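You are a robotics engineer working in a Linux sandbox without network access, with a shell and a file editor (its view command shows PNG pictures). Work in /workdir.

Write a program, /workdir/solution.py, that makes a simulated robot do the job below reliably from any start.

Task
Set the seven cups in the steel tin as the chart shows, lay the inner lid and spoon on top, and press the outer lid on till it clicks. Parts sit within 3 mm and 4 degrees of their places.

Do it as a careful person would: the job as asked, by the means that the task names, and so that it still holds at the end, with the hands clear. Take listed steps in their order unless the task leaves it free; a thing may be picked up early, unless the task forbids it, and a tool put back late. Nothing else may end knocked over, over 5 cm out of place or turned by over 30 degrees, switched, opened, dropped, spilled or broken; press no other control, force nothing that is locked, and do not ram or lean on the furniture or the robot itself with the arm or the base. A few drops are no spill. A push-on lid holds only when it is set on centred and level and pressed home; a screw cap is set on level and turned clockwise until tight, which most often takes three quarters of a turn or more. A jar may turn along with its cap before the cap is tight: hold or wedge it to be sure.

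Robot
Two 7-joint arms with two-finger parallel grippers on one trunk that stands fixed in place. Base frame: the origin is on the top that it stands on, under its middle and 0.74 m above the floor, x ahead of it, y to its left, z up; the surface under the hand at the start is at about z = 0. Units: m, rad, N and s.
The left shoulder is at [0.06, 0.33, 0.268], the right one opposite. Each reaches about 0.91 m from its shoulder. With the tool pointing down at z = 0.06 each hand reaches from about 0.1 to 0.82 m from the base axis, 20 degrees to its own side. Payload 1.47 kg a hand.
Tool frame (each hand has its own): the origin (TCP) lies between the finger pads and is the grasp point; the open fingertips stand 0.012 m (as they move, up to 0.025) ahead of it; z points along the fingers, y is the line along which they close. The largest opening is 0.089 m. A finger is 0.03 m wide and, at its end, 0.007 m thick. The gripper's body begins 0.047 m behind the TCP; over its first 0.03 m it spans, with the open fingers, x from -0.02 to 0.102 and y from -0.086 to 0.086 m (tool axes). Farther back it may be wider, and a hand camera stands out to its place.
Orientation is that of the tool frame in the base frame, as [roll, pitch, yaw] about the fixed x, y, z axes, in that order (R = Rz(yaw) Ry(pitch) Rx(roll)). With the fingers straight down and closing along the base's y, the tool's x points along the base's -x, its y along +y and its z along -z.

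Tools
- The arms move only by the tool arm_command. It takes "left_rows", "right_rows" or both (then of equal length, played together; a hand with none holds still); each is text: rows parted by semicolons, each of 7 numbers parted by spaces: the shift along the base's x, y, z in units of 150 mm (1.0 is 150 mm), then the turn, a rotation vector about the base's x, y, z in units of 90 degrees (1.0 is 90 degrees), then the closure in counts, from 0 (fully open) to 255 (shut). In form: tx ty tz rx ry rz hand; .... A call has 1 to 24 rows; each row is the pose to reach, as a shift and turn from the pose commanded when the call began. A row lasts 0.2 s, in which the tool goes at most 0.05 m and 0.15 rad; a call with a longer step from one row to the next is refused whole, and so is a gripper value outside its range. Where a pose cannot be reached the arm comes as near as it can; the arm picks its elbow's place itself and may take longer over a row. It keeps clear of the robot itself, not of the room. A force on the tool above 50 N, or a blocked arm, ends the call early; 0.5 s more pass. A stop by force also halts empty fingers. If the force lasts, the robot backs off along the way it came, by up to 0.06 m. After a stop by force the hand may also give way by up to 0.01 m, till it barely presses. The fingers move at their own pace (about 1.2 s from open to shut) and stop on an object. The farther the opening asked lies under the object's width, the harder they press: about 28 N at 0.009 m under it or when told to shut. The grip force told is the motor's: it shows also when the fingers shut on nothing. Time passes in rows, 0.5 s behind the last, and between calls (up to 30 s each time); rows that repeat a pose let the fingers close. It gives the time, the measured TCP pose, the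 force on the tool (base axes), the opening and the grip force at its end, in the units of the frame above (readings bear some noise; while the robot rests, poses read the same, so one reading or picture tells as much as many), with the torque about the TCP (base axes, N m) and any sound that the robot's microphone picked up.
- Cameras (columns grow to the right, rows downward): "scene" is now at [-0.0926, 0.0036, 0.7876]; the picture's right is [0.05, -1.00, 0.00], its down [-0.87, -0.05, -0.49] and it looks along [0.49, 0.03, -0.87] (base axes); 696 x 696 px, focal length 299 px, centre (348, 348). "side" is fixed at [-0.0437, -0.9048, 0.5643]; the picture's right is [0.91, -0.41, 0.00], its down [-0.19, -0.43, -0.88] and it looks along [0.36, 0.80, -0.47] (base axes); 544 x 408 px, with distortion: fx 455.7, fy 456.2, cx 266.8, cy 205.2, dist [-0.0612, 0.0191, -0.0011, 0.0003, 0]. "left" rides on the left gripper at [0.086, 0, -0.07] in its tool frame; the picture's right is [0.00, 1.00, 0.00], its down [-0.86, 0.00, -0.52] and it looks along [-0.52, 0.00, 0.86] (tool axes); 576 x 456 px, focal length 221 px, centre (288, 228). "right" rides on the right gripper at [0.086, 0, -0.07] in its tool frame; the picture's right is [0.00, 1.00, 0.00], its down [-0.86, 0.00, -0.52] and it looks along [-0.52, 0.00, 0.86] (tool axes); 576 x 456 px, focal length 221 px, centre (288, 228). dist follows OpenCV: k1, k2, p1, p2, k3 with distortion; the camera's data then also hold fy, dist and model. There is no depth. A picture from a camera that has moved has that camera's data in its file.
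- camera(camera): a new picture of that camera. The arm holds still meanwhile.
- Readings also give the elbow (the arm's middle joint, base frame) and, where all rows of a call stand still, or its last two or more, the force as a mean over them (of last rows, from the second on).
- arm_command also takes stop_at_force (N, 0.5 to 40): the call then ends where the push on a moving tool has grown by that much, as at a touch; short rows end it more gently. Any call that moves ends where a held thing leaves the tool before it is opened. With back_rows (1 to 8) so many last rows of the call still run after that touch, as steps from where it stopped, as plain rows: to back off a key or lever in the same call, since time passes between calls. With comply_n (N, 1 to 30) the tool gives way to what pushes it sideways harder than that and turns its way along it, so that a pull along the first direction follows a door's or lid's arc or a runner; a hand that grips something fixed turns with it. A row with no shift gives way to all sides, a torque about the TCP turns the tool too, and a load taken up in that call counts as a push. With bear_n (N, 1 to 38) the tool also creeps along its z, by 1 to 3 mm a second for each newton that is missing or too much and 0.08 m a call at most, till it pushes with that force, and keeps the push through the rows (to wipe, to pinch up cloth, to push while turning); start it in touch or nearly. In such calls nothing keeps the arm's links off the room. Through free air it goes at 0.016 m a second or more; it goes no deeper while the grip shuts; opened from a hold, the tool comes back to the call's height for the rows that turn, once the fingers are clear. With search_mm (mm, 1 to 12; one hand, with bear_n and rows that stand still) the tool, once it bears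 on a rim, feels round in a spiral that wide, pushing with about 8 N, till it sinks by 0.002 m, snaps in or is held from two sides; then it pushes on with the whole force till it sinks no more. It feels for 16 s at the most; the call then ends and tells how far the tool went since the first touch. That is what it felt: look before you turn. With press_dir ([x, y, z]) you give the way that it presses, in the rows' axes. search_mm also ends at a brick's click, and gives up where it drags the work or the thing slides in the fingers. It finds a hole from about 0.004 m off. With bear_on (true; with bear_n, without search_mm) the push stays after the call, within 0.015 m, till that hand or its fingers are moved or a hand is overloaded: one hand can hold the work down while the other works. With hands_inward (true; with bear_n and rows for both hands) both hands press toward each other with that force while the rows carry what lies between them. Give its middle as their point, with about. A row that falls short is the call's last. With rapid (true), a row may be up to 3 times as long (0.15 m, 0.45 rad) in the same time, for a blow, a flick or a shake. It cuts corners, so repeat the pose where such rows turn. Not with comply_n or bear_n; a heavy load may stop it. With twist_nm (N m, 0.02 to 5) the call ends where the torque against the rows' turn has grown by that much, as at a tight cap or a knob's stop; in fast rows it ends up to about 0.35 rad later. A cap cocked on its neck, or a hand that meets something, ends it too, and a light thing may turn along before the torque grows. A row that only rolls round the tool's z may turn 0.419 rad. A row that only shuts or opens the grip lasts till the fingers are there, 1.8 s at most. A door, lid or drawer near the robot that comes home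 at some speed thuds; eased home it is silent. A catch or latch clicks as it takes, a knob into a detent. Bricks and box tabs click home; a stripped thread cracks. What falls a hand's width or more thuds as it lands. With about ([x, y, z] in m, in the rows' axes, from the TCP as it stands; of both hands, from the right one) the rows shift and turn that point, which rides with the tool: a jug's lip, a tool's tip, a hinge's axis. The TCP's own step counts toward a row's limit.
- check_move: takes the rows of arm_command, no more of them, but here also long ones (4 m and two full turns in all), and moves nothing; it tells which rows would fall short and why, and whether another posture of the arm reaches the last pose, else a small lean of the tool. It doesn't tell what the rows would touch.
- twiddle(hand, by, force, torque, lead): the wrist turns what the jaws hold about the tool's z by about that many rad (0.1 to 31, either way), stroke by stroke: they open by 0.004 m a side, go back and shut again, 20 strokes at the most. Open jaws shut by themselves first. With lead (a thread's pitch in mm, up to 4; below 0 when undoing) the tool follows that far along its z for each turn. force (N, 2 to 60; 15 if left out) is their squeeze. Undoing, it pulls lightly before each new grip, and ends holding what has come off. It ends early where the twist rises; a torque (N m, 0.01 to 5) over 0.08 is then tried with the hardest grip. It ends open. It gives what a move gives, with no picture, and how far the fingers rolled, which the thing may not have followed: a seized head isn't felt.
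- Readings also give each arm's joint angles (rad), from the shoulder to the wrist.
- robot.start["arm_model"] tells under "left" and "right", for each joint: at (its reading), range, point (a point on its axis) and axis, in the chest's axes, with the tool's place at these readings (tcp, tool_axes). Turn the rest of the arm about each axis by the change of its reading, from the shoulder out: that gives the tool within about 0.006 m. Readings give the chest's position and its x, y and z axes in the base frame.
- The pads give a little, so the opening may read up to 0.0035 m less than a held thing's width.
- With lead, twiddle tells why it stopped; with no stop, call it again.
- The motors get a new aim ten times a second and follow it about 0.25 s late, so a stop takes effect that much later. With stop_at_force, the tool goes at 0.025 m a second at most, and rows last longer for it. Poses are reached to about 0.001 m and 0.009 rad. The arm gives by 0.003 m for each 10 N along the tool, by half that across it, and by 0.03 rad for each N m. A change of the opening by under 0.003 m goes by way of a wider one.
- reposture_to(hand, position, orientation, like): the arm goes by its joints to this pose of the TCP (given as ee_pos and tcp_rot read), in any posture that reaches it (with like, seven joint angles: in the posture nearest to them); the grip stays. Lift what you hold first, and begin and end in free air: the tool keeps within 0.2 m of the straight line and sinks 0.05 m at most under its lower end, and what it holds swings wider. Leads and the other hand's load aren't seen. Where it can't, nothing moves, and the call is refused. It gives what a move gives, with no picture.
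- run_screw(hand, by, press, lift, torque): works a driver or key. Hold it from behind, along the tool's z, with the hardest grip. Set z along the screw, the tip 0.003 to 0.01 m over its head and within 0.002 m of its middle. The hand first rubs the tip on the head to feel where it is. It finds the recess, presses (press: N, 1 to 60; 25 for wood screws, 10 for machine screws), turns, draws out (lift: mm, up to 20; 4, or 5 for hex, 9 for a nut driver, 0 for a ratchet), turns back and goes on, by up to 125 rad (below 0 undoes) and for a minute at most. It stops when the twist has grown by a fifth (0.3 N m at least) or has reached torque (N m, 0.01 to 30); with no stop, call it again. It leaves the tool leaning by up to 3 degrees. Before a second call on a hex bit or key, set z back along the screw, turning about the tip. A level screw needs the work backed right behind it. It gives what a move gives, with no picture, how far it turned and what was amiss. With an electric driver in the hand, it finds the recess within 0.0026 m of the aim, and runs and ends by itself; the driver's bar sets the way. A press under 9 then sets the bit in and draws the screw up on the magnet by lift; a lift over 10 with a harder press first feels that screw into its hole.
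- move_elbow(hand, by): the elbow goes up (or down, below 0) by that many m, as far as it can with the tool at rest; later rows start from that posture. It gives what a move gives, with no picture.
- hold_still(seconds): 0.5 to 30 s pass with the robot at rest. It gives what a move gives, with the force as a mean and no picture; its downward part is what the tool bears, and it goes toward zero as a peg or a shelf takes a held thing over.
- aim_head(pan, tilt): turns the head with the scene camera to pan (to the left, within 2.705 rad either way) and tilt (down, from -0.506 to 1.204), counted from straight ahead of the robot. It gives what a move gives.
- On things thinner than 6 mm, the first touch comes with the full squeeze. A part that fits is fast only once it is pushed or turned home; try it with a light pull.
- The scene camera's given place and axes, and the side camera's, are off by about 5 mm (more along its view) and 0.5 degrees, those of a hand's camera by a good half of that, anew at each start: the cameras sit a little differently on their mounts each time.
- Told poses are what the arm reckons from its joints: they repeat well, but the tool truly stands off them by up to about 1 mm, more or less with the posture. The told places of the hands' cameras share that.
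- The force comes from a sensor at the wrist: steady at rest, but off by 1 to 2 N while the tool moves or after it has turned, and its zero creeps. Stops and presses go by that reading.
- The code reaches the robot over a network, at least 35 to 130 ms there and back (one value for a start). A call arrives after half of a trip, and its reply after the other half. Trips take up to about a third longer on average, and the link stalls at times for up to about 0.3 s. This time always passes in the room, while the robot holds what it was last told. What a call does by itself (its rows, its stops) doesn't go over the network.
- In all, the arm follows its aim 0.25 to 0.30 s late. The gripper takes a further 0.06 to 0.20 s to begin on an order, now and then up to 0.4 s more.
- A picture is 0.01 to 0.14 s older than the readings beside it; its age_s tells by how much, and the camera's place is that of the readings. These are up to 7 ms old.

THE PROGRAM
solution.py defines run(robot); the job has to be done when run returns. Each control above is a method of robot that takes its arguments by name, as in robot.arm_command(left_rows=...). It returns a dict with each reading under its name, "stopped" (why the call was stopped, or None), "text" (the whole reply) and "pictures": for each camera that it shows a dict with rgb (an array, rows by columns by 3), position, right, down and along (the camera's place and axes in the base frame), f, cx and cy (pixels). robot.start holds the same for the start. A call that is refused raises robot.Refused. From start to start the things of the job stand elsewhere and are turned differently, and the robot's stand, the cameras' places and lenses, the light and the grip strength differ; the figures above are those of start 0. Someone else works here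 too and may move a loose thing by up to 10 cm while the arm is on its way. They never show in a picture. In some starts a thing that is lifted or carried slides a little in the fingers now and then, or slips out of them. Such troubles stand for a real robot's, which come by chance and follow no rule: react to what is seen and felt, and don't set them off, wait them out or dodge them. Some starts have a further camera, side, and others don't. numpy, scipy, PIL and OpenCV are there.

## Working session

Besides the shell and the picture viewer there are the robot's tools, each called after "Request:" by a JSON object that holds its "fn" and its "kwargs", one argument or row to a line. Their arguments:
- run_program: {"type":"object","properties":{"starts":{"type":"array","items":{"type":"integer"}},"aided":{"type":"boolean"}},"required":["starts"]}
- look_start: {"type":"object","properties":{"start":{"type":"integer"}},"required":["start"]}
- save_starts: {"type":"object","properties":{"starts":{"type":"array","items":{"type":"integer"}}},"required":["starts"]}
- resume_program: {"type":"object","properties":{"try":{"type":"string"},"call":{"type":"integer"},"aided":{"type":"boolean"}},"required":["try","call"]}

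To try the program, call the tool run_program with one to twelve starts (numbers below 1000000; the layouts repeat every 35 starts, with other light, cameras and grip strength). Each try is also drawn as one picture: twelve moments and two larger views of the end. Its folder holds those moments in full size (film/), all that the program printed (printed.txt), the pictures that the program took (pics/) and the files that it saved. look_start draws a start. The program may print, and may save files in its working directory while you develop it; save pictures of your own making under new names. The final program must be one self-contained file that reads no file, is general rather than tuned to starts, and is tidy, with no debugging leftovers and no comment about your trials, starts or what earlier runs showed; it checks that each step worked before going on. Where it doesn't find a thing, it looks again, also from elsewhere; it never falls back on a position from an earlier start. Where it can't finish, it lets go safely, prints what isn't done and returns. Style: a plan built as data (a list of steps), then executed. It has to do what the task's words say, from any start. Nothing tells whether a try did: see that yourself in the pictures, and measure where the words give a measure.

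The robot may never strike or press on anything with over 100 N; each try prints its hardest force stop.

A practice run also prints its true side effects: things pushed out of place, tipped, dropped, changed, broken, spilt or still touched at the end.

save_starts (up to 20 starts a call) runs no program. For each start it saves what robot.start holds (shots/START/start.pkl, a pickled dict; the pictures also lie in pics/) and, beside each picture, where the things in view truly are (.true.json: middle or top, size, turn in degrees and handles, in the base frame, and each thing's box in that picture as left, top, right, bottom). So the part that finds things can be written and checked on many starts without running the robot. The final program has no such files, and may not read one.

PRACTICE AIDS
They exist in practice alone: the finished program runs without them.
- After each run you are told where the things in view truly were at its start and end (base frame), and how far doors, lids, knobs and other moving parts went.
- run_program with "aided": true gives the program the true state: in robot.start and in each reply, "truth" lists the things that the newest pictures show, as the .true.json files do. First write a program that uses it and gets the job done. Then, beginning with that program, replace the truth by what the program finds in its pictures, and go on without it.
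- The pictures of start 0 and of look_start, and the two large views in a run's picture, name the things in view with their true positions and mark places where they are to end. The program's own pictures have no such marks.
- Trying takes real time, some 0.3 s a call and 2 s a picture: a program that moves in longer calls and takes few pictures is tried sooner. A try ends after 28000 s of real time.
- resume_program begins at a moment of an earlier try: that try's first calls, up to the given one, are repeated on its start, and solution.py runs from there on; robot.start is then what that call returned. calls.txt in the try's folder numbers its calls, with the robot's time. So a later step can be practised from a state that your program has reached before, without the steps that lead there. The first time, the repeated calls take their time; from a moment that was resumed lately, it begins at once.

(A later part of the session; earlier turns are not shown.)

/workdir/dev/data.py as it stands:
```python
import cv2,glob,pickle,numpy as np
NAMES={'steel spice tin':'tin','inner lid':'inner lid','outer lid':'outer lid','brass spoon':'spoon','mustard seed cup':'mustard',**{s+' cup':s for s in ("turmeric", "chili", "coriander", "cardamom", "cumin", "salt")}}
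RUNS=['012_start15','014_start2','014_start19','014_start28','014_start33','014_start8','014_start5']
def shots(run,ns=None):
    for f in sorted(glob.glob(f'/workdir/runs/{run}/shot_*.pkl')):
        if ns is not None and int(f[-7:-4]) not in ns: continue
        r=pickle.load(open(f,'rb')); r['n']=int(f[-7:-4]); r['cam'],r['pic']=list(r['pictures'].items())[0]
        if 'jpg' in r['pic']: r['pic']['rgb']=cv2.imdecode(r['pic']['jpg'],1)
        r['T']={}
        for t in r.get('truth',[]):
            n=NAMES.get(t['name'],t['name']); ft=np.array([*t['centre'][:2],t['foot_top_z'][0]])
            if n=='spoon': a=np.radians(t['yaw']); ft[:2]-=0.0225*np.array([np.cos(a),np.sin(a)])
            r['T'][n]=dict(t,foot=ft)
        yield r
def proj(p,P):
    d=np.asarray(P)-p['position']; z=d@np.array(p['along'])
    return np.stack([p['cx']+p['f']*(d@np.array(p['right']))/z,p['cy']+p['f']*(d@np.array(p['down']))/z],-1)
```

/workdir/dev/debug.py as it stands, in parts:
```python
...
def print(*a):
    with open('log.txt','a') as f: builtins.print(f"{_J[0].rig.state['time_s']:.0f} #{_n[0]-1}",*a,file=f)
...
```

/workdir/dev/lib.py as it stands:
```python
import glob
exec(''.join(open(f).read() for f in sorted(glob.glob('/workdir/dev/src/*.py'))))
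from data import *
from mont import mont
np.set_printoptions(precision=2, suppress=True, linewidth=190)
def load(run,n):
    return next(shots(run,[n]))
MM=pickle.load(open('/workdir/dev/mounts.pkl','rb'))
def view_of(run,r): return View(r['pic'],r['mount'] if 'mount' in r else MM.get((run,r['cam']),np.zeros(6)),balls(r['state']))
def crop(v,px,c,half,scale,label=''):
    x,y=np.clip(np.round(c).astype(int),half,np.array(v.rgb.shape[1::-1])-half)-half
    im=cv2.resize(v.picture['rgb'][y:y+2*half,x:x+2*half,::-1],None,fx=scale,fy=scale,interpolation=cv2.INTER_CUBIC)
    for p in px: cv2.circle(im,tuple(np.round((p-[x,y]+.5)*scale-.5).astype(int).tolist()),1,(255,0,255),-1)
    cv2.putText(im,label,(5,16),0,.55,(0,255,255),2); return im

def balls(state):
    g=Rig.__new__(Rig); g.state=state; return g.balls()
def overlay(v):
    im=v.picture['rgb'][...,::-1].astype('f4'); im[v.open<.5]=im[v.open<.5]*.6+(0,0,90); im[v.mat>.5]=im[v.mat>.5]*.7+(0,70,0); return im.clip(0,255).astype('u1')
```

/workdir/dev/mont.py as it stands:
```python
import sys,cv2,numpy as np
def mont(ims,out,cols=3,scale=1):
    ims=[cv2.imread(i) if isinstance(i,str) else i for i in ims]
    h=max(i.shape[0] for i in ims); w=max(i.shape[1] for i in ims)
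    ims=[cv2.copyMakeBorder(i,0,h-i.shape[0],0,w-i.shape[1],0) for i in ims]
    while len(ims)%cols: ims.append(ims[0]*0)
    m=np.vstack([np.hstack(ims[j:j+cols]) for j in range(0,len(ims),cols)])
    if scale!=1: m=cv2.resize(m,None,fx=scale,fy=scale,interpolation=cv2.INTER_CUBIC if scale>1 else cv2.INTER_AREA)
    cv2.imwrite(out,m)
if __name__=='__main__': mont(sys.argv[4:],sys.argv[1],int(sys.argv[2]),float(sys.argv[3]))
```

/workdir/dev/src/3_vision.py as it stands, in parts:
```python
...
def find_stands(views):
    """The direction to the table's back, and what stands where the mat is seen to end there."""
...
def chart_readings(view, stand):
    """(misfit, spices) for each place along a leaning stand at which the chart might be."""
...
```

Request:
{"fn": "run_program", "kwargs": {
  "starts": [186,187,190,193,194,195,196,197,198,199,200,201],
  "aided": true
}}

```text
start 186: the program ran to its end; ended at 771 s after 556 calls; force stops 0; side effects: none; picture: runs/033_start186/film.png
truly, at the start (base frame, m): steel spice tin middle [0.277, 0.015, 0.032], turned -88.0 degrees; turmeric cup middle [0.43, -0.263, 0.018], turned 136.0 degrees; chili cup middle [0.176, -0.306, 0.018], turned 13.0 degrees; coriander cup middle [0.133, -0.16, 0.018], turned 76.0 degrees; mustard seed cup middle [0.447, -0.014, 0.018], turned 97.0 degrees; cardamom cup middle [0.272, -0.245, 0.018], turned -97.0 degrees; cumin cup middle [0.376, -0.166, 0.018], turned 74.0 degrees; salt cup middle [0.202, -0.444, 0.018], turned -44.0 degrees; inner lid middle [0.355, 0.5, 0.01], turned -179.0 degrees; brass spoon middle [0.449, 0.35, 0.007], turned 170.0 degrees; outer lid middle [0.224, 0.233, 0.018], turned -179.0 degrees; leaflet middle [0.614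, 0.088, 0.133], turned -91.0 degrees; spice chart middle [0.609, -0.275, 0.133], turned -90.0 degrees; steelware carton middle [0.63, 0.495, 0.08], turned -88.0 degrees
truly, at the end (base frame, m): steel spice tin middle [0.277, 0.015, 0.032], turned -88.0 degrees; turmeric cup middle [0.277, 0.014, 0.022], turned -171.0 degrees; chili cup middle [0.337, 0.016, 0.022], turned 6.0 degrees; coriander cup middle [0.308, -0.036, 0.022], turned 21.0 degrees; mustard seed cup middle [0.248, -0.036, 0.022], turned 22.0 degrees; cardamom cup middle [0.218, 0.015, 0.022], turned -75.0 degrees; cumin cup middle [0.248, 0.067, 0.022], turned 90.0 degrees; salt cup middle [0.307, 0.067, 0.022], turned 61.0 degrees; inner lid middle [0.278, 0.014, 0.05], turned 98.0 degrees; brass spoon middle [0.229, 0.014, 0.05], turned -90.0 degrees; outer lid middle [0.277, 0.015, 0.071], turned 158.0 degrees

start 187: the program ran to its end; ended at 614 s after 467 calls; force stops 0; side effects: none; picture: runs/033_start187/film.png
truly, at the start (base frame, m): steel spice tin middle [0.287, 0.089, 0.032], turned -87.0 degrees; turmeric cup middle [0.424, -0.327, 0.018], turned 162.0 degrees; chili cup middle [0.439, -0.022, 0.018], turned -96.0 degrees; coriander cup middle [0.153, -0.071, 0.018], turned -77.0 degrees; mustard seed cup middle [0.262, -0.089, 0.018], turned 14.0 degrees; cardamom cup middle [0.103, -0.189, 0.018], turned -119.0 degrees; cumin cup middle [0.41, -0.178, 0.018], turned 87.0 degrees; salt cup middle [0.306, -0.191, 0.018], turned 95.0 degrees; inner lid middle [0.34, 0.545, 0.01], turned 53.0 degrees; brass spoon middle [0.385, 0.272, 0.007], turned -98.0 degrees; outer lid middle [0.252, 0.298, 0.018], turned -180.0 degrees; leaflet middle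 [0.596, 0.209, 0.133], turned -89.0 degrees; spice chart middle [0.611, -0.221, 0.133], turned -90.0 degrees; steelware carton middle [0.63, 0.545, 0.08], turned -88.0 degrees
truly, at the end (base frame, m): steel spice tin middle [0.288, 0.089, 0.032], turned -87.0 degrees; turmeric cup middle [0.287, 0.089, 0.022], turned -137.0 degrees; chili cup middle [0.347, 0.089, 0.022], turned -65.0 degrees; coriander cup middle [0.318, 0.037, 0.022], turned -24.0 degrees; mustard seed cup middle [0.259, 0.037, 0.022], turned 22.0 degrees; cardamom cup middle [0.228, 0.088, 0.022], turned -171.0 degrees; cumin cup middle [0.259, 0.141, 0.022], turned -177.0 degrees; salt cup middle [0.317, 0.14, 0.022], turned 123.0 degrees; inner lid middle [0.289, 0.088, 0.05], turned -37.0 degrees; brass spoon middle [0.24, 0.088, 0.05], turned -89.0 degrees; outer lid middle [0.288, 0.089, 0.071], turned 143.0 degrees

start 190: the program ran to its end; ended at 632 s after 487 calls; force stops 0; side effects: none; picture: runs/033_start190/film.png
truly, at the start (base frame, m): steel spice tin middle [0.228, 0.045, 0.032], turned -24.0 degrees; turmeric cup middle [0.381, -0.274, 0.018], turned 180.0 degrees; chili cup middle [0.326, -0.17, 0.018], turned 143.0 degrees; coriander cup middle [0.062, -0.23, 0.018], turned 89.0 degrees; mustard seed cup middle [0.4, -0.374, 0.018], turned 172.0 degrees; cardamom cup middle [0.407, -0.068, 0.018], turned -177.0 degrees; cumin cup middle [0.152, -0.157, 0.018], turned -151.0 degrees; salt cup middle [0.296, -0.312, 0.018], turned -104.0 degrees; inner lid middle [0.257, 0.533, 0.01], turned -142.0 degrees; brass spoon middle [0.39, 0.191, 0.007], turned -93.0 degrees; outer lid middle [0.248, 0.289, 0.018], turned -90.0 degrees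; spice chart middle [0.559, -0.225, 0.133], turned -90.0 degrees; leaflet middle [0.542, 0.207, 0.133], turned -91.0 degrees
truly, at the end (base frame, m): steel spice tin middle [0.228, 0.044, 0.032], turned -23.0 degrees; turmeric cup middle [0.228, 0.045, 0.022], turned 143.0 degrees; chili cup middle [0.286, 0.046, 0.022], turned -156.0 degrees; coriander cup middle [0.257, -0.007, 0.022], turned 148.0 degrees; mustard seed cup middle [0.199, -0.007, 0.022], turned -90.0 degrees; cardamom cup middle [0.168, 0.044, 0.022], turned 123.0 degrees; cumin cup middle [0.198, 0.097, 0.022], turned 135.0 degrees; salt cup middle [0.257, 0.096, 0.022], turned -52.0 degrees; inner lid middle [0.228, 0.043, 0.05], turned 113.0 degrees; brass spoon middle [0.179, 0.044, 0.05], turned -89.0 degrees; outer lid middle [0.228, 0.044, 0.071], turned -136.0 degrees; orange panel middle [0.23, -0.879, 0.064], turned -90.0 degrees

start 193: the program ran to its end; ended at 601 s after 447 calls; force stops 0; side effects: none; picture: runs/033_start193/film.png
truly, at the start (base frame, m): steel spice tin middle [0.272, 0.157, 0.032], turned 172.0 degrees; turmeric cup middle [0.349, -0.362, 0.018], turned 66.0 degrees; chili cup middle [0.356, -0.246, 0.018], turned -172.0 degrees; coriander cup middle [0.357, -0.123, 0.018], turned -75.0 degrees; mustard seed cup middle [0.205, -0.307, 0.018], turned 78.0 degrees; cardamom cup middle [0.135, -0.159, 0.018], turned -92.0 degrees; cumin cup middle [0.351, -0.03, 0.018], turned -169.0 degrees; salt cup middle [0.121, -0.056, 0.018], turned -98.0 degrees; inner lid middle [0.316, 0.659, 0.01], turned -38.0 degrees; brass spoon middle [0.441, 0.296, 0.007], turned -6.0 degrees; outer lid middle [0.283, 0.412, 0.018],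 turned -95.0 degrees; spice chart middle [0.61, -0.155, 0.133], turned -90.0 degrees; leaflet middle [0.608, 0.274, 0.133], turned -90.0 degrees; steelware carton middle [0.63, 0.645, 0.08], turned -88.0 degrees
truly, at the end (base frame, m): steel spice tin middle [0.272, 0.156, 0.032], turned 172.0 degrees; turmeric cup middle [0.272, 0.156, 0.022], turned 142.0 degrees; chili cup middle [0.331, 0.156, 0.022], turned 173.0 degrees; coriander cup middle [0.302, 0.105, 0.022], turned 5.0 degrees; mustard seed cup middle [0.242, 0.105, 0.022], turned 123.0 degrees; cardamom cup middle [0.212, 0.157, 0.022], turned -152.0 degrees; cumin cup middle [0.242, 0.209, 0.022], turned 86.0 degrees; salt cup middle [0.301, 0.207, 0.022], turned -59.0 degrees; inner lid middle [0.273, 0.155, 0.05], turned -127.0 degrees; brass spoon middle [0.223, 0.156, 0.05], turned -90.0 degrees; outer lid middle [0.272, 0.156, 0.071], turned -155.0 degrees; orange panel middle [0.28, -0.779, 0.064], turned -90.0 degrees

start 194: the program ran to its end; ended at 685 s after 504 calls; force stops 0; side effects: none; picture: runs/033_start194/film.png
truly, at the start (base frame, m): steel spice tin middle [0.333, 0.121, 0.032], turned -136.0 degrees; turmeric cup middle [0.154, -0.114, 0.018], turned -40.0 degrees; chili cup middle [0.02, 0.183, 0.018], turned 44.0 degrees; coriander cup middle [0.286, -0.054, 0.018], turned -137.0 degrees; mustard seed cup middle [0.149, 0.031, 0.018], turned 117.0 degrees; cardamom cup middle [-0.029, -0.226, 0.018], turned 157.0 degrees; cumin cup middle [0.104, -0.21, 0.018], turned -62.0 degrees; salt cup middle [0.017, -0.117, 0.018], turned -6.0 degrees; inner lid middle [0.75, 0.403, 0.01], turned 46.0 degrees; brass spoon middle [0.563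, 0.149, 0.007], turned 57.0 degrees; outer lid middle [0.472, 0.341, 0.018], turned -102.0 degrees; leaflet middle [0.611, -0.034, 0.133], turned -133.0 degrees
truly, at the end (base frame, m): steel spice tin middle [0.333, 0.12, 0.032], turned -136.0 degrees; turmeric cup middle [0.333, 0.12, 0.022], turned -48.0 degrees; chili cup middle [0.376, 0.077, 0.022], turned 67.0 degrees; coriander cup middle [0.318, 0.062, 0.022], turned 176.0 degrees; mustard seed cup middle [0.275, 0.104, 0.022], turned -167.0 degrees; cardamom cup middle [0.291, 0.163, 0.022], turned -162.0 degrees; cumin cup middle [0.349, 0.178, 0.022], turned -167.0 degrees; salt cup middle [0.391, 0.136, 0.022], turned 134.0 degrees; inner lid middle [0.333, 0.12, 0.05], turned 1.0 degrees; brass spoon middle [0.299, 0.155, 0.05], turned -135.0 degrees; outer lid middle [0.333, 0.12, 0.071], turned -139.0 degrees; candle carton middle [-0.018, -0.711, 0.035], turned -129.0 degrees; green panel middle [-0.275, -0.614, 0.064], turned -135.0 degrees; pink panel middle [-0.336, -0.675, 0.064], turned -135.0 degrees; orange panel middle [-0.353, -0.537, 0.064], turned -135.0 degrees; panel holder middle [-0.336, -0.675, 0.012], turned -135.0 degrees

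start 195: the program ran to its end; ended at 586 s after 452 calls; force stops 0; side effects: none; picture: runs/033_start195/film.png
truly, at the start (base frame, m): steel spice tin middle [0.279, -0.043, 0.032], turned -91.0 degrees; turmeric cup middle [0.409, -0.28, 0.018], turned 149.0 degrees; chili cup middle [0.306, -0.239, 0.018], turned 146.0 degrees; coriander cup middle [0.069, -0.115, 0.018], turned -40.0 degrees; mustard seed cup middle [0.191, -0.259, 0.018], turned 8.0 degrees; cardamom cup middle [0.332, -0.525, 0.018], turned 126.0 degrees; cumin cup middle [0.442, -0.097, 0.018], turned -108.0 degrees; salt cup middle [0.296, -0.361, 0.018], turned 69.0 degrees; inner lid middle [0.383, 0.431, 0.01], turned 146.0 degrees; brass spoon middle [0.461, 0.056, 0.007], turned -99.0 degrees; outer lid middle [0.264, 0.178, 0.018], turned 5.0 degrees; leaflet middle [0.613, 0.043, 0.133], turned -91.0 degrees; spice chart middle [0.609, -0.325, 0.133], turned -90.0 degrees; steelware carton middle [0.63, 0.445, 0.08], turned -88.0 degrees
truly, at the end (base frame, m): steel spice tin middle [0.279, -0.044, 0.032], turned -91.0 degrees; turmeric cup middle [0.279, -0.044, 0.022], turned -166.0 degrees; chili cup middle [0.34, -0.043, 0.022], turned 123.0 degrees; coriander cup middle [0.308, -0.095, 0.022], turned -99.0 degrees; mustard seed cup middle [0.25, -0.095, 0.022], turned -29.0 degrees; cardamom cup middle [0.22, -0.044, 0.022], turned 164.0 degrees; cumin cup middle [0.25, 0.008, 0.022], turned -11.0 degrees; salt cup middle [0.309, 0.007, 0.022], turned 138.0 degrees; inner lid middle [0.28, -0.045, 0.05], turned 71.0 degrees; brass spoon middle [0.23, -0.045, 0.05], turned -89.0 degrees; outer lid middle [0.279, -0.044, 0.071], turned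 -17.0 degrees

start 196: the program ran to its end; ended at 413 s after 225 calls; force stops 0; side effects: none; picture: runs/033_start196/film.png
truly, at the start (base frame, m): steel spice tin middle [0.214, -0.066, 0.032], turned 2.0 degrees; turmeric cup middle [0.435, -0.192, 0.018], turned 77.0 degrees; chili cup middle [0.286, -0.475, 0.018], turned -118.0 degrees; coriander cup middle [0.262, -0.223, 0.018], turned -70.0 degrees; mustard seed cup middle [0.35, -0.226, 0.018], turned -93.0 degrees; cardamom cup middle [0.298, -0.348, 0.018], turned -60.0 degrees; cumin cup middle [0.157, -0.243, 0.018], turned 131.0 degrees; salt cup middle [0.181, -0.367, 0.018], turned 125.0 degrees; inner lid middle [0.373, 0.411, 0.01], turned -174.0 degrees; brass spoon middle [0.413, -0.095, 0.007], turned -141.0 degrees; outer lid middle [0.222, 0.173, 0.018], turned -78.0 degrees; leaflet middle [0.603, 0.062, 0.133], turned -91.0 degrees; spice chart middle [0.56, -0.412, 0.133], turned -101.0 degrees
truly, at the end (base frame, m): steel spice tin middle [0.214, -0.066, 0.032], turned 2.0 degrees; turmeric cup middle [0.435, -0.192, 0.018], turned 77.0 degrees; chili cup middle [0.286, -0.475, 0.018], turned -118.0 degrees; coriander cup middle [0.262, -0.223, 0.018], turned -70.0 degrees; mustard seed cup middle [0.35, -0.226, 0.018], turned -93.0 degrees; cardamom cup middle [0.298, -0.348, 0.018], turned -60.0 degrees; cumin cup middle [0.157, -0.243, 0.018], turned 131.0 degrees; salt cup middle [0.181, -0.367, 0.018], turned 125.0 degrees; inner lid middle [0.373, 0.411, 0.01], turned -174.0 degrees; brass spoon middle [0.413, -0.095, 0.007], turned -141.0 degrees; outer lid middle [0.222, 0.173, 0.018], turned -78.0 degrees

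start 197: the program ran to its end; ended at 738 s after 541 calls; force stops 0; side effects: none; picture: runs/033_start197/film.png
truly, at the start (base frame, m): steel spice tin middle [0.221, -0.115, 0.032], turned -93.0 degrees; turmeric cup middle [0.312, -0.381, 0.018], turned -89.0 degrees; chili cup middle [0.413, -0.143, 0.018], turned -175.0 degrees; coriander cup middle [0.391, 0.009, 0.018], turned 61.0 degrees; mustard seed cup middle [0.185, -0.307, 0.018], turned 41.0 degrees; cardamom cup middle [0.352, -0.493, 0.018], turned 51.0 degrees; cumin cup middle [0.375, -0.245, 0.018], turned -82.0 degrees; salt cup middle [0.184, -0.477, 0.018], turned -28.0 degrees; inner lid middle [0.247, 0.372, 0.01], turned -101.0 degrees; brass spoon middle [0.375, 0.168, 0.007], turned 34.0 degrees; outer lid middle [0.215, 0.133, 0.018], turned -86.0 degrees; leaflet middle [0.569, 0.005, 0.133], turned -90.0 degrees; spice chart middle [0.534, -0.395, 0.133], turned -90.0 degrees
truly, at the end (base frame, m): steel spice tin middle [0.221, -0.116, 0.032], turned -93.0 degrees; turmeric cup middle [0.222, -0.116, 0.022], turned -21.0 degrees; chili cup middle [0.282, -0.116, 0.022], turned 135.0 degrees; coriander cup middle [0.251, -0.167, 0.022], turned 136.0 degrees; mustard seed cup middle [0.192, -0.166, 0.022], turned -162.0 degrees; cardamom cup middle [0.162, -0.116, 0.022], turned 81.0 degrees; cumin cup middle [0.192, -0.066, 0.022], turned 2.0 degrees; salt cup middle [0.251, -0.064, 0.022], turned 92.0 degrees; inner lid middle [0.222, -0.115, 0.05], turned -29.0 degrees; brass spoon middle [0.173, -0.116, 0.05], turned -90.0 degrees; outer lid middle [0.221, -0.116, 0.071], turned -101.0 degrees

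start 198: the program ran to its end; ended at 610 s after 461 calls; force stops 0; side effects: none; picture: runs/033_start198/film.png
truly, at the start (base frame, m): steel spice tin middle [0.292, 0.051, 0.032], turned -90.0 degrees; turmeric cup middle [0.098, -0.163, 0.018], turned -20.0 degrees; chili cup middle [0.365, -0.222, 0.018], turned 103.0 degrees; coriander cup middle [0.218, -0.132, 0.018], turned -99.0 degrees; mustard seed cup middle [0.329, -0.132, 0.018], turned -120.0 degrees; cardamom cup middle [0.437, -0.337, 0.018], turned -156.0 degrees; cumin cup middle [0.449, 0.017, 0.018], turned -130.0 degrees; salt cup middle [0.265, -0.253, 0.018], turned -12.0 degrees; inner lid middle [0.221, 0.537, 0.01], turned -161.0 degrees; brass spoon middle [0.417, 0.373, 0.007], turned -38.0 degrees; outer lid middle [0.242, 0.287, 0.018], turned -14.0 degrees; steelware carton middle [0.63, 0.545, 0.08], turned -88.0 degrees; leaflet middle [0.614, 0.157, 0.133], turned -89.0 degrees; spice chart middle [0.612, -0.286, 0.133], turned -90.0 degrees
truly, at the end (base frame, m): steel spice tin middle [0.293, 0.051, 0.032], turned -90.0 degrees; turmeric cup middle [0.293, 0.051, 0.022], turned -14.0 degrees; chili cup middle [0.352, 0.051, 0.022], turned 111.0 degrees; coriander cup middle [0.322, -0.001, 0.022], turned -33.0 degrees; mustard seed cup middle [0.263, -0.001, 0.022], turned -106.0 degrees; cardamom cup middle [0.233, 0.05, 0.022], turned -153.0 degrees; cumin cup middle [0.263, 0.102, 0.022], turned 20.0 degrees; salt cup middle [0.322, 0.101, 0.022], turned -112.0 degrees; inner lid middle [0.293, 0.05, 0.05], turned 94.0 degrees; brass spoon middle [0.245, 0.05, 0.05], turned -90.0 degrees; outer lid middle [0.293, 0.051, 0.071],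 turned -23.0 degrees

start 199: the program ran to its end; ended at 579 s after 461 calls; force stops 0; side effects: none; picture: runs/033_start199/film.png
truly, at the start (base frame, m): steel spice tin middle [0.237, -0.073, 0.032], turned 115.0 degrees; turmeric cup middle [0.345, -0.474, 0.018], turned -179.0 degrees; chili cup middle [0.201, -0.404, 0.018], turned -134.0 degrees; coriander cup middle [0.197, -0.269, 0.018], turned -92.0 degrees; mustard seed cup middle [0.447, -0.022, 0.018], turned -164.0 degrees; cardamom cup middle [0.424, -0.246, 0.018], turned 109.0 degrees; cumin cup middle [0.388, -0.357, 0.018], turned 2.0 degrees; salt cup middle [0.287, -0.278, 0.018], turned -55.0 degrees; inner lid middle [0.342, 0.437, 0.01], turned -139.0 degrees; brass spoon middle [0.44, 0.164, 0.007], turned 5.0 degrees; outer lid middle [0.286, 0.194, 0.018], turned -178.0 degrees; spice chart middle [0.609, -0.327, 0.133], turned -91.0 degrees; leaflet middle [0.609, 0.055, 0.133], turned -90.0 degrees
truly, at the end (base frame, m): steel spice tin middle [0.237, -0.074, 0.032], turned 115.0 degrees; turmeric cup middle [0.237, -0.075, 0.022], turned -97.0 degrees; chili cup middle [0.297, -0.074, 0.022], turned -101.0 degrees; coriander cup middle [0.267, -0.125, 0.022], turned 21.0 degrees; mustard seed cup middle [0.208, -0.125, 0.022], turned -142.0 degrees; cardamom cup middle [0.178, -0.075, 0.022], turned 96.0 degrees; cumin cup middle [0.208, -0.022, 0.022], turned 130.0 degrees; salt cup middle [0.267, -0.023, 0.022], turned -10.0 degrees; inner lid middle [0.238, -0.075, 0.05], turned 131.0 degrees; brass spoon middle [0.189, -0.073, 0.05], turned -90.0 degrees; outer lid middle [0.237, -0.074, 0.071], turned 145.0 degrees

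start 200: the program ran to its end; ended at 686 s after 511 calls; force stops 0; side effects: none; picture: runs/033_start200/film.png
truly, at the start (base frame, m): steel spice tin middle [0.353, -0.085, 0.032], turned 20.0 degrees; turmeric cup middle [0.39, -0.261, 0.018], turned 146.0 degrees; chili cup middle [0.333, -0.362, 0.018], turned 149.0 degrees; coriander cup middle [0.179, -0.171, 0.018], turned 83.0 degrees; mustard seed cup middle [0.137, -0.051, 0.018], turned -94.0 degrees; cardamom cup middle [0.121, -0.444, 0.018], turned 137.0 degrees; cumin cup middle [0.18, -0.262, 0.018], turned -143.0 degrees; salt cup middle [0.355, -0.468, 0.018], turned -40.0 degrees; inner lid middle [0.311, 0.424, 0.01], turned 76.0 degrees; brass spoon middle [0.468, 0.157, 0.007], turned -68.0 degrees; outer lid middle [0.27, 0.181, 0.018], turned -91.0 degrees; spice chart middle [0.609, -0.325, 0.133], turned -90.0 degrees; leaflet middle [0.61, 0.059, 0.133], turned -91.0 degrees
truly, at the end (base frame, m): steel spice tin middle [0.354, -0.084, 0.032], turned 22.0 degrees; turmeric cup middle [0.355, -0.083, 0.022], turned -154.0 degrees; chili cup middle [0.415, -0.08, 0.022], turned 159.0 degrees; coriander cup middle [0.386, -0.134, 0.022], turned -175.0 degrees; mustard seed cup middle [0.326, -0.136, 0.022], turned -136.0 degrees; cardamom cup middle [0.295, -0.085, 0.022], turned -152.0 degrees; cumin cup middle [0.323, -0.033, 0.022], turned 41.0 degrees; salt cup middle [0.382, -0.03, 0.022], turned 54.0 degrees; inner lid middle [0.355, -0.085, 0.05], turned 3.0 degrees; brass spoon middle [0.307, -0.085, 0.05], turned -87.0 degrees; outer lid middle [0.354, -0.084, 0.071], turned -108.0 degrees

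start 201: the program ran to its end; ended at 685 s after 519 calls; force stops 0; side effects: none; picture: runs/033_start201/film.png
truly, at the start (base frame, m): steel spice tin middle [0.228, -0.014, 0.032], turned 6.0 degrees; turmeric cup middle [0.447, 0.013, 0.018], turned 1.0 degrees; chili cup middle [0.398, -0.142, 0.018], turned -62.0 degrees; coriander cup middle [0.451, -0.253, 0.018], turned 22.0 degrees; mustard seed cup middle [0.232, -0.426, 0.018], turned -157.0 degrees; cardamom cup middle [0.23, -0.223, 0.018], turned -29.0 degrees; cumin cup middle [0.327, -0.245, 0.018], turned -92.0 degrees; salt cup middle [0.365, -0.466, 0.018], turned -77.0 degrees; inner lid middle [0.401, 0.494, 0.01], turned -95.0 degrees; brass spoon middle [0.447, 0.266, 0.007], turned -92.0 degrees; outer lid middle [0.26, 0.237, 0.018], turned 66.0 degrees; leaflet middle [0.604, 0.115, 0.133], turned -94.0 degrees; spice chart middle [0.602, -0.34, 0.133], turned -90.0 degrees
truly, at the end (base frame, m): steel spice tin middle [0.228, -0.014, 0.032], turned 6.0 degrees; turmeric cup middle [0.228, -0.014, 0.022], turned -29.0 degrees; chili cup middle [0.288, -0.015, 0.022], turned -9.0 degrees; coriander cup middle [0.258, -0.067, 0.022], turned 21.0 degrees; mustard seed cup middle [0.199, -0.066, 0.022], turned -59.0 degrees; cardamom cup middle [0.169, -0.014, 0.022], turned -36.0 degrees; cumin cup middle [0.199, 0.039, 0.022], turned -86.0 degrees; salt cup middle [0.258, 0.037, 0.022], turned 5.0 degrees; inner lid middle [0.228, -0.015, 0.05], turned 175.0 degrees; brass spoon middle [0.181, -0.015, 0.05], turned -90.0 degrees; outer lid middle [0.228, -0.014, 0.071], turned 104.0 degrees
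```

```bash
cd /workdir/dev; python3 brief.py 033 | grep -v "^   {\|real\| survey " | cut -c1-190 | head -90; cat ../runs/033_start196/log.txt | cut -c1-260
```

```text
== 033_start186
228 #33 MOVED cumin [ 376. -166.    0.] [ 311. -168.    0.] 0
228 #33 cumin: the cumin does not show where it should
   R t0.1 turm0.0 >R t7.1 R t0.1 chil1.1 R L t0.1 cumi0.6 L t0.4 must0.9 >R t7.1 R t7.9 salt0.9 L t8.2 card0.5 >R t7.3 R t8.4 cori1.3 L t0.0 inne0.0 >L t6.6 L t0.0 spoo1.0 >L t7.2 L t1.4 p6 
== 033_start187
208 #31   held cumin share 1.3 change [-0.8  0.4 10.2] SLID err (array([0.9, 0.6, 1.1]), 0)
443 #65 MOVED inner lid [340. 545.   0.] [277. 566.   0.] 0
443 #65 inner lid: the inner lid does not show where it should
   R t0.3 turm0.0 R t0.3 chil0.6 R t0.4 cumi1.1 R t0.1 must1.5 R t8.6 salt0.9 >R t7.2 R t8.5 card0.9 R t8.0 cori1.2 L L t-0.2 inne1.0 L t0.0 spoo1.7 >L t7.4 L t1.6 p6 p14 p22!
== 033_start190
   L t-0.3 turm0.0 L t0.0 chil1.6 L t0.1 cumi0.4 R t-0.2 must0.3 R t8.0 salt0.8 R t8.1 card0.6 >R t7.0 R t9.1 cori1.5 L t-0.1 inne1.0 L t-0.0 spoo0.5 >L t7.3 L t1.6 p6 p14 p22!
== 033_start193
   R t0.1 turm0.0 R t-0.0 chil1.8 R t0.1 cumi0.6 >R t6.5 R t0.1 must0.6 R t8.1 salt1.7 >R t7.0 R t8.2 card0.5 R t8.1 cori0.9 L t-0.2 inne1.0 L t-0.4 spoo1.4 L t1.5 p6 p14 p22!
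== 033_start194
320 #43 mustard: stopped in row 5 (right hand): the held thing left the tool; the commanded pose is now the measured one
438 #59 cardamom: the cardamom does not show where it should
460 #61       no left [  54.6 -187.8   14.  -113.3    0. ]
   R t0.0 turm1.0 >L t7.1 L t-0.0 chil1.0 >R t6.4 R t-0.2 cumi0.6 R L t0.0 must2.2 L t7.9 salt0.8 >R L t8.0 card0.8 L t8.6 cori0.6 L t0.5 inne1.0 L t0.9 spoo0.9 L t1.2 p6 p14 p22!
== 033_start195
   R t-0.1 turm0.0 R t0.0 chil1.1 R t-0.3 cumi0.9 >R t6.8 R t0.1 must0.6 R t8.5 salt0.5 R t8.3 card0.5 >R t7.6 R t8.6 cori0.9 L t0.1 inne1.0 L t0.0 spoo1.1 L t1.2 p6 p14 p22!
== 033_start196
412 #63 Nothing is packed: not found: chart
   
== 033_start197
110 #14 mount [-2.4  0.9 -0.1  4.9 -5.  -2.6] 0.35 [1.04, 1.02, 0.87, 0.86]
110 #14 mount [-2.2  1.  -0.   5.7 -6.2 -2.7] 0.35 [1.03, 1.02, 0.98, 0.9]
147 #21   measure tin share 0.83 err [ 0.9 -2.5  0. ]
152 #22   measure tin share 1.01 err [ 0.5 -2.6  0. ]
163 #23   measure tin share 1.0 err [ 0.6 -2.7  0. ]
185 #27   measure tin share 1.02 err [ 1.4 -2.2  0. ]
222 #33 cumin: stopped in row 5 (right hand): the held thing left the tool; the commanded pose is now the measured one
250 #39   measure tin share 0.97 err [ 1.1 -2.6  0. ]
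255 #40   measure tin share 1.13 err [ 0.9 -3.   0. ]
317 #47 mustard: stopped in row 2 (right hand): the held thing left the tool; the commanded pose is now the measured one
457 #63   measure tin share 0.87 err [ 0.9 -2.9  0. ]
459 #64   measure tin share 0.87 err [ 1.3 -2.8  0. ]
464 #65   measure tin share 0.91 err [ 0.8 -2.6  0. ]
474 #66   measure tin share 0.91 err [ 1.1 -2.9  0. ]
505 #72   measure tin share 0.8 err [ 1.3 -2.3  0. ]
537 #77   measure tin share 0.82 err [ 0.8 -2.6  0. ]
   R t-0.1 turm0.0 R t-3.6 chil1.8 R R t0.3 cumi1.7 >R t17.9 R L t-0.1 must0.9 >R t6.6 R t7.6 salt0.6 R t8.3 card1.1 R t8.1 cori0.6 >R t5.7 R t-0.1 inne1.0 L t-0.1 spoo0.0 L t1.5 p6 p14 p22!
== 033_start198
334 #48   held salt share 1.1 change [-2.2 -1.1  1.1] SLID err (array([ 1.1,  1.4, -0.8]), 1)
   >R t6.9 R t-0.3 turm0.0 R t0.3 chil0.5 R t0.1 cumi0.8 R t-0.1 must1.0 L t7.5 salt1.5 R t8.9 card1.2 R t8.0 cori0.6 L t-0.1 inne1.4 L t-0.3 spoo0.9 >L t6.4 L t6.8 p6 p14 p22!
== 033_start199
492 #74   measure spoon share 0.62 err [49.6 11.8  0. ]
492 #74 spoon: the spoon needs another grip where it stands
   R t-0.3 turm1.4 >R t7.8 R t0.2 chil0.6 R t0.0 cumi0.4 R t0.0 must0.6 R t8.7 salt0.9 R t8.3 card0.6 >R t7.0 R t8.4 cori0.4 L t0.2 inne1.0 L L t0.4 spoo1.7 L t1.6 p6 p14 p22!
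== 033_start200
134 #18 turmeric: stopped in row 9 (right hand): the held thing left the tool; the commanded pose is now the measured one
142 #21 result turmeric OFF [ 12.1 -17.3] true [ 12. -17.]
676 #94 MOVED chili [414. -84.   4.] [415. -80.   4.] 0
   R turm20.8 L t0.1 turm1.0 R t-0.1 chil0.9 >R t6.9 R t-0.0 cumi1.2 R t0.1 must0.9 R t9.0 salt1.4 >R t7.3 R t8.2 card1.4 >R t7.1 R t8.5 cori1.1 L t-0.1 inne1.0 L t0.0 spoo1.2 L t4.4 p6 p14s
== 033_start201
128 #18 turmeric: stopped in row 5 (right hand): the held thing left the tool; the commanded pose is now the measured one
457 #65 MOVED coriander [ 451. -253.    0.] [ 400. -235.    0.] 0
457 #65 coriander: the coriander does not show where it should
479 #70 coriander: stopped in row 3 (right hand): the held thing left the tool; the commanded pose is now the measured one
568 #84   held inner lid share 0.94 change [ 0.3  0.1 -2.3] SLID err (array([-0.5,  1.1,  1.6]), 1)
   R L t0.2 turm1.0 L t0.4 chil0.5 L t0.1 cumi1.5 >R t6.9 R t-0.0 must0.6 R t7.8 salt0.6 >R t7.0 R t7.9 card0.5 R R L t8.5 cori0.6 L t-0.2 inne0.0 L t0.0 spoo0.9 R t1.7 p6 p14 p22!
64 #10 mount [ 3.5  0.7  1.7  0.9 -0.4 -1.2] 0.21 [0.98, 0.95, 1.03, 1.07]
64 #10 mount [ 3.6  0.7  1.7  1.2 -0.6 -1.3] 0.21 [0.98, 0.95, 1.03, 1.08]
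104 #14 mount [ 4.7 -2.1  1.5  5.1  1.1  0.6] 0.23 [1.06, 1.04, 0.95, 0.96]
104 #14 mount [ 4.7 -1.9  1.5  5.6  1.2  0.6] 0.23 [1.06, 1.04, 1.02, 0.94]
412 #63 survey None 0.0 {'spoon': 4, 'cardamom': 1, 'cumin': 10, 'mustard': 3, 'salt': 2, 'coriander': 1, 'inner lid': 2, 'chili': 2, 'tin': 1, 'outer lid': 6, 'turmeric': 1} set()
412 #63 Nothing is packed: not found: chart
412 #63 real 831
```

```bash
cd /workdir/dev; tail -16 ../runs/033_start200/log.txt | cut -c1-170; awk '$2>655' ../runs/033_start200/calls.txt | tr '\n' ';'; echo; grep press ../runs/033*/log.txt | cut -c12-120 | head -40; cat > t.py <<'E'
from lib import *
run='033_start196'
rs=list(shots(run,[0,1,2,3,4,5,6,15,16,17,18,19]))
print([(r['n'],r['cam'],r['where']) for r in rs])
vs=[view_of(run,r) for r in rs]
for k in (7,8,10,12):
    up,st=find_stands(vs[:k]); print(k,np.degrees(up))
    for s in st[1:]: print('  ',s.foot,round(np.degrees(s.back),1),round(s.length,3),round(s.lean,2),min([x for v in vs[:k] for x in chart_readings(v,s)],default=None) if s.lean else '')
ims=[]
for r,v in zip(rs,vs):
    if r['n'] in(2,3,6,15):
        im=overlay(v) if r['cam']=='scene' else r['pic']['rgb'][...,::-1].copy()
        ims.append(cv2.resize(im,(696,696)))
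mont(ims,'../view/a.png',2)
E
./py t.py
```

```text
618 #87   measure spoon share 1.0 err [-0.   0.3  0. ]
618 #87 result spoon OK [-0.1  0.4] true [-0.3  1.2]
618 #87 move outer lid left cost 0.9 lean 0.0 
621 #88   measure tin share 0.97 err [-0.7  0.9  0. ]
625 #89   measure outer lid share 0.77 err [-0.3  0.1  0. ]
629 #90   measure outer lid share 0.76 err [-0.6  0.3  0. ]
634 #91   held outer lid share 0.75 change [-0.5  0.4  0. ]  err (array([-1.3,  0.3,  0. ]), 0)
642 #92   held outer lid share 0.65 change [-0.1 -0.1 -0. ]  err (array([-1.4,  0.8,  0.3]), 0)
646 #93   held outer lid share 0.66 change [0. 0. 0.]  err (array([-0.8,  1.2, -0.1]), 0)
648 #93   touch at 4.4 stopped in row 5 (left hand): the force on the too
651 #93 press 6  None 4.3 None
667 #93 press 14 search None 7.8 None
670 #93 press 22  snap 20.6 None
676 #94 MOVED chili [414. -84.   4.] [415. -80.   4.] 0
676 #94   measure outer lid share 0.7 err [-0.4  1.  -0. ]
686 #94 real 1080
500 667.4 s arm_command;501 669.7 s arm_command;502 671.5 s arm_command;503 673.8 s arm_command;504 674.8 s arm_command;505 675.9 s hold_still;506 675.9 s camera;507 676.8 s arm_command;508 676.9 s check_move;509 682.4 s arm_command;510 685.4 s arm_command;511 686.2 s reposture_to;
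_start186/log.txt:751 #99 press 6  None 5.2 None
_start186/log.txt:753 #99 press 14  None 13.0 None
_start186/log.txt:756 #99 press 22  snap 19.8 None
_start187/log.txt:593 #90 press 6  None 3.3 None
_start187/log.txt:595 #90 press 14  None 13.3 None
_start187/log.txt:597 #90 press 22  snap 20.1 None
_start190/log.txt:612 #94 press 6  None 6.0 None
_start190/log.txt:614 #94 press 14  None 12.1 None
_start190/log.txt:617 #94 press 22  snap 19.8 None
_start193/log.txt:582 #84 press 6  None 3.0 None
_start193/log.txt:584 #84 press 14  None 11.9 None
_start193/log.txt:587 #84 press 22  snap 20.9 None
_start194/log.txt:666 #93 press 6  None 4.6 None
_start194/log.txt:668 #93 press 14  None 12.6 None
_start194/log.txt:671 #93 press 22  snap 18.3 None
_start195/log.txt:567 #86 press 6  None 3.7 None
_start195/log.txt:569 #86 press 14  None 11.9 None
_start195/log.txt:572 #86 press 22  snap 20.4 None
_start197/log.txt:717 #101 press 6  None 5.1 None
_start197/log.txt:719 #101 press 14  None 11.5 None
_start197/log.txt:721 #101 press 22  snap 19.3 None
_start198/log.txt:592 #86 press 6  None 6.3 None
_start198/log.txt:594 #86 press 14  None 12.5 None
_start198/log.txt:596 #86 press 22  snap 19.1 None
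_start199/log.txt:559 #88 press 6  None 6.0 None
_start199/log.txt:561 #88 press 14  None 12.3 None
_start199/log.txt:563 #88 press 22  snap 20.8 None
_start200/log.txt:651 #93 press 6  None 4.3 None
_start200/log.txt:667 #93 press 14 search None 7.8 None
_start200/log.txt:670 #93 press 22  snap 20.6 None
_start201/log.txt:665 #98 press 6  None 5.9 None
_start201/log.txt:667 #98 press 14  None 13.6 None
_start201/log.txt:670 #98 press 22  snap 21.4 None
[(0, 'left', '_s'), (1, 'right', '_s'), (2, 'scene', '_s'), (3, 'scene', 'survey'), (4, 'left', 'survey'), (5, 'right', 'survey'), (6, 'scene', 'survey'), (15, 'scene', 'survey'), (16, 'right', 'search'), (17, 'scene', 'search'), (18, 'right', 'search'), (19, 'scene', 'search')]
7 -0.2984161376952988
   [ 0.52 -1.07] -0.3 0.82 0.52 (np.float64(0.46441968972516207), ['turmeric', 'salt', 'cardamom', 'cumin', 'chili', 'coriander', 'mustard'])
   [ 0.57 -0.65] -0.3 0.105 0.52 (np.float64(0.5636476929179474), ['cumin', 'coriander', 'salt', 'chili', 'mustard', 'turmeric', 'cardamom'])
   [ 0.52 -0.51] -0.3 0.22 0.52 (np.float64(0.3486604214008249), ['coriander', 'salt', 'chili', 'turmeric', 'mustard', 'cumin', 'cardamom'])
   [ 0.71 -0.44] -2.2 0.245 0.52 (np.float64(0.5865815580758827), ['mustard', 'turmeric', 'cumin', 'cardamom', 'chili', 'salt', 'coriander'])
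   [ 0.73 -0.21] 2.3 0.39 0.52 (np.float64(0.521895732550445), ['cardamom', 'salt', 'chili', 'cumin', 'mustard', 'turmeric', 'coriander'])
   [0.51 0.07] -0.5 0.48 0.52 (np.float64(0.40637695221421527), ['cumin', 'chili', 'coriander', 'cardamom', 'mustard', 'salt', 'turmeric'])
   [0.55 0.45] 0.4 0.31 0.0 
   [0.53 1.02] -0.3 0.905 0.52 (np.float64(0.5297654378282567), ['cumin', 'cardamom', 'coriander', 'salt', 'mustard', 'turmeric', 'chili'])
8 0.0
   [ 0.52 -1.07] -0.0 0.817 0.52 (np.float64(0.38915829772945776), ['turmeric', 'salt', 'coriander', 'mustard', 'chili', 'cumin', 'cardamom'])
   [ 0.56 -0.65] 0.0 0.105 0.52 (np.float64(0.4980508097693723), ['mustard', 'coriander', 'salt', 'chili', 'turmeric', 'cumin', 'cardamom'])
   [ 0.52 -0.51] 0.0 0.217 0.52 (np.float64(0.34593558175274775), ['coriander', 'salt', 'chili', 'turmeric', 'mustard', 'cumin', 'cardamom'])
   [ 0.71 -0.44] -2.0 0.246 0.52 (np.float64(0.5864518143430788), ['cumin', 'turmeric', 'cardamom', 'mustard', 'chili', 'salt', 'coriander'])
   [ 0.73 -0.22] 2.5 0.39 0.52 (np.float64(0.5220457060964981), ['cardamom', 'salt', 'chili', 'cumin', 'mustard', 'turmeric', 'coriander'])
   [0.51 0.07] -0.4 0.482 0.52 (np.float64(0.4037865387321574), ['cumin', 'chili', 'coriander', 'cardamom', 'mustard', 'salt', 'turmeric'])
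   [0.55 0.44] 0.5 0.31 0.0 
   [0.52 1.02] -0.0 0.907 0.52 (np.float64(0.5250978025821975), ['cumin', 'mustard', 'coriander', 'salt', 'cardamom', 'turmeric', 'chili'])
10 0.0
   [ 0.52 -1.07] -0.0 0.817 0.52 (np.float64(0.38915829772945776), ['turmeric', 'salt', 'coriander', 'mustard', 'chili', 'cumin', 'cardamom'])
   [ 0.56 -0.65] 0.0 0.105 0.52 (np.float64(0.4980508097693723), ['mustard', 'coriander', 'salt', 'chili', 'turmeric', 'cumin', 'cardamom'])
   [ 0.52 -0.51] 0.0 0.217 0.52 (np.float64(0.24604587306700085), ['coriander', 'salt', 'chili', 'turmeric', 'mustard', 'cardamom', 'cumin'])
   [ 0.71 -0.44] -2.0 0.246 0.52 (np.float64(0.5850651476523662), ['cumin', 'turmeric', 'cardamom', 'mustard', 'chili', 'salt', 'coriander'])
   [ 0.73 -0.22] 2.5 0.39 0.52 (np.float64(0.5220457060964981), ['cardamom', 'salt', 'chili', 'cumin', 'mustard', 'turmeric', 'coriander'])
   [0.51 0.07] -0.4 0.48 0.52 (np.float64(0.4052903850139205), ['cumin', 'chili', 'coriander', 'cardamom', 'mustard', 'salt', 'turmeric'])
   [0.55 0.44] 0.5 0.31 0.0 
   [0.52 1.02] -0.0 0.907 0.52 (np.float64(0.5250978025821975), ['cumin', 'mustard', 'coriander', 'salt', 'cardamom', 'turmeric', 'chili'])
12 0.0
   [ 0.52 -1.07] -0.0 0.817 0.52 (np.float64(0.38915829772945776), ['turmeric', 'salt', 'coriander', 'mustard', 'chili', 'cumin', 'cardamom'])
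   [ 0.56 -0.65] 0.0 0.105 0.52 (np.float64(0.4980508097693723), ['mustard', 'coriander', 'salt', 'chili', 'turmeric', 'cumin', 'cardamom'])
   [ 0.52 -0.51] 0.0 0.217 0.52 (np.float64(0.24604587306700085), ['coriander', 'salt', 'chili', 'turmeric', 'mustard', 'cardamom', 'cumin'])
   [ 0.71 -0.44] -2.0 0.246 0.52 (np.float64(0.5850651476523662), ['cumin', 'turmeric', 'cardamom', 'mustard', 'chili', 'salt', 'coriander'])
   [ 0.73 -0.22] 2.5 0.39 0.52 (np.float64(0.5220457060964981), ['cardamom', 'salt', 'chili', 'cumin', 'mustard', 'turmeric', 'coriander'])
   [0.51 0.07] -0.4 0.48 0.52 (np.float64(0.4052903850139205), ['cumin', 'chili', 'coriander', 'cardamom', 'mustard', 'salt', 'turmeric'])
   [0.55 0.44] 0.5 0.31 0.0 
   [0.52 1.02] -0.0 0.907 0.52 (np.float64(0.5250978025821975), ['cumin', 'mustard', 'coriander', 'salt', 'cardamom', 'turmeric', 'chili'])
```

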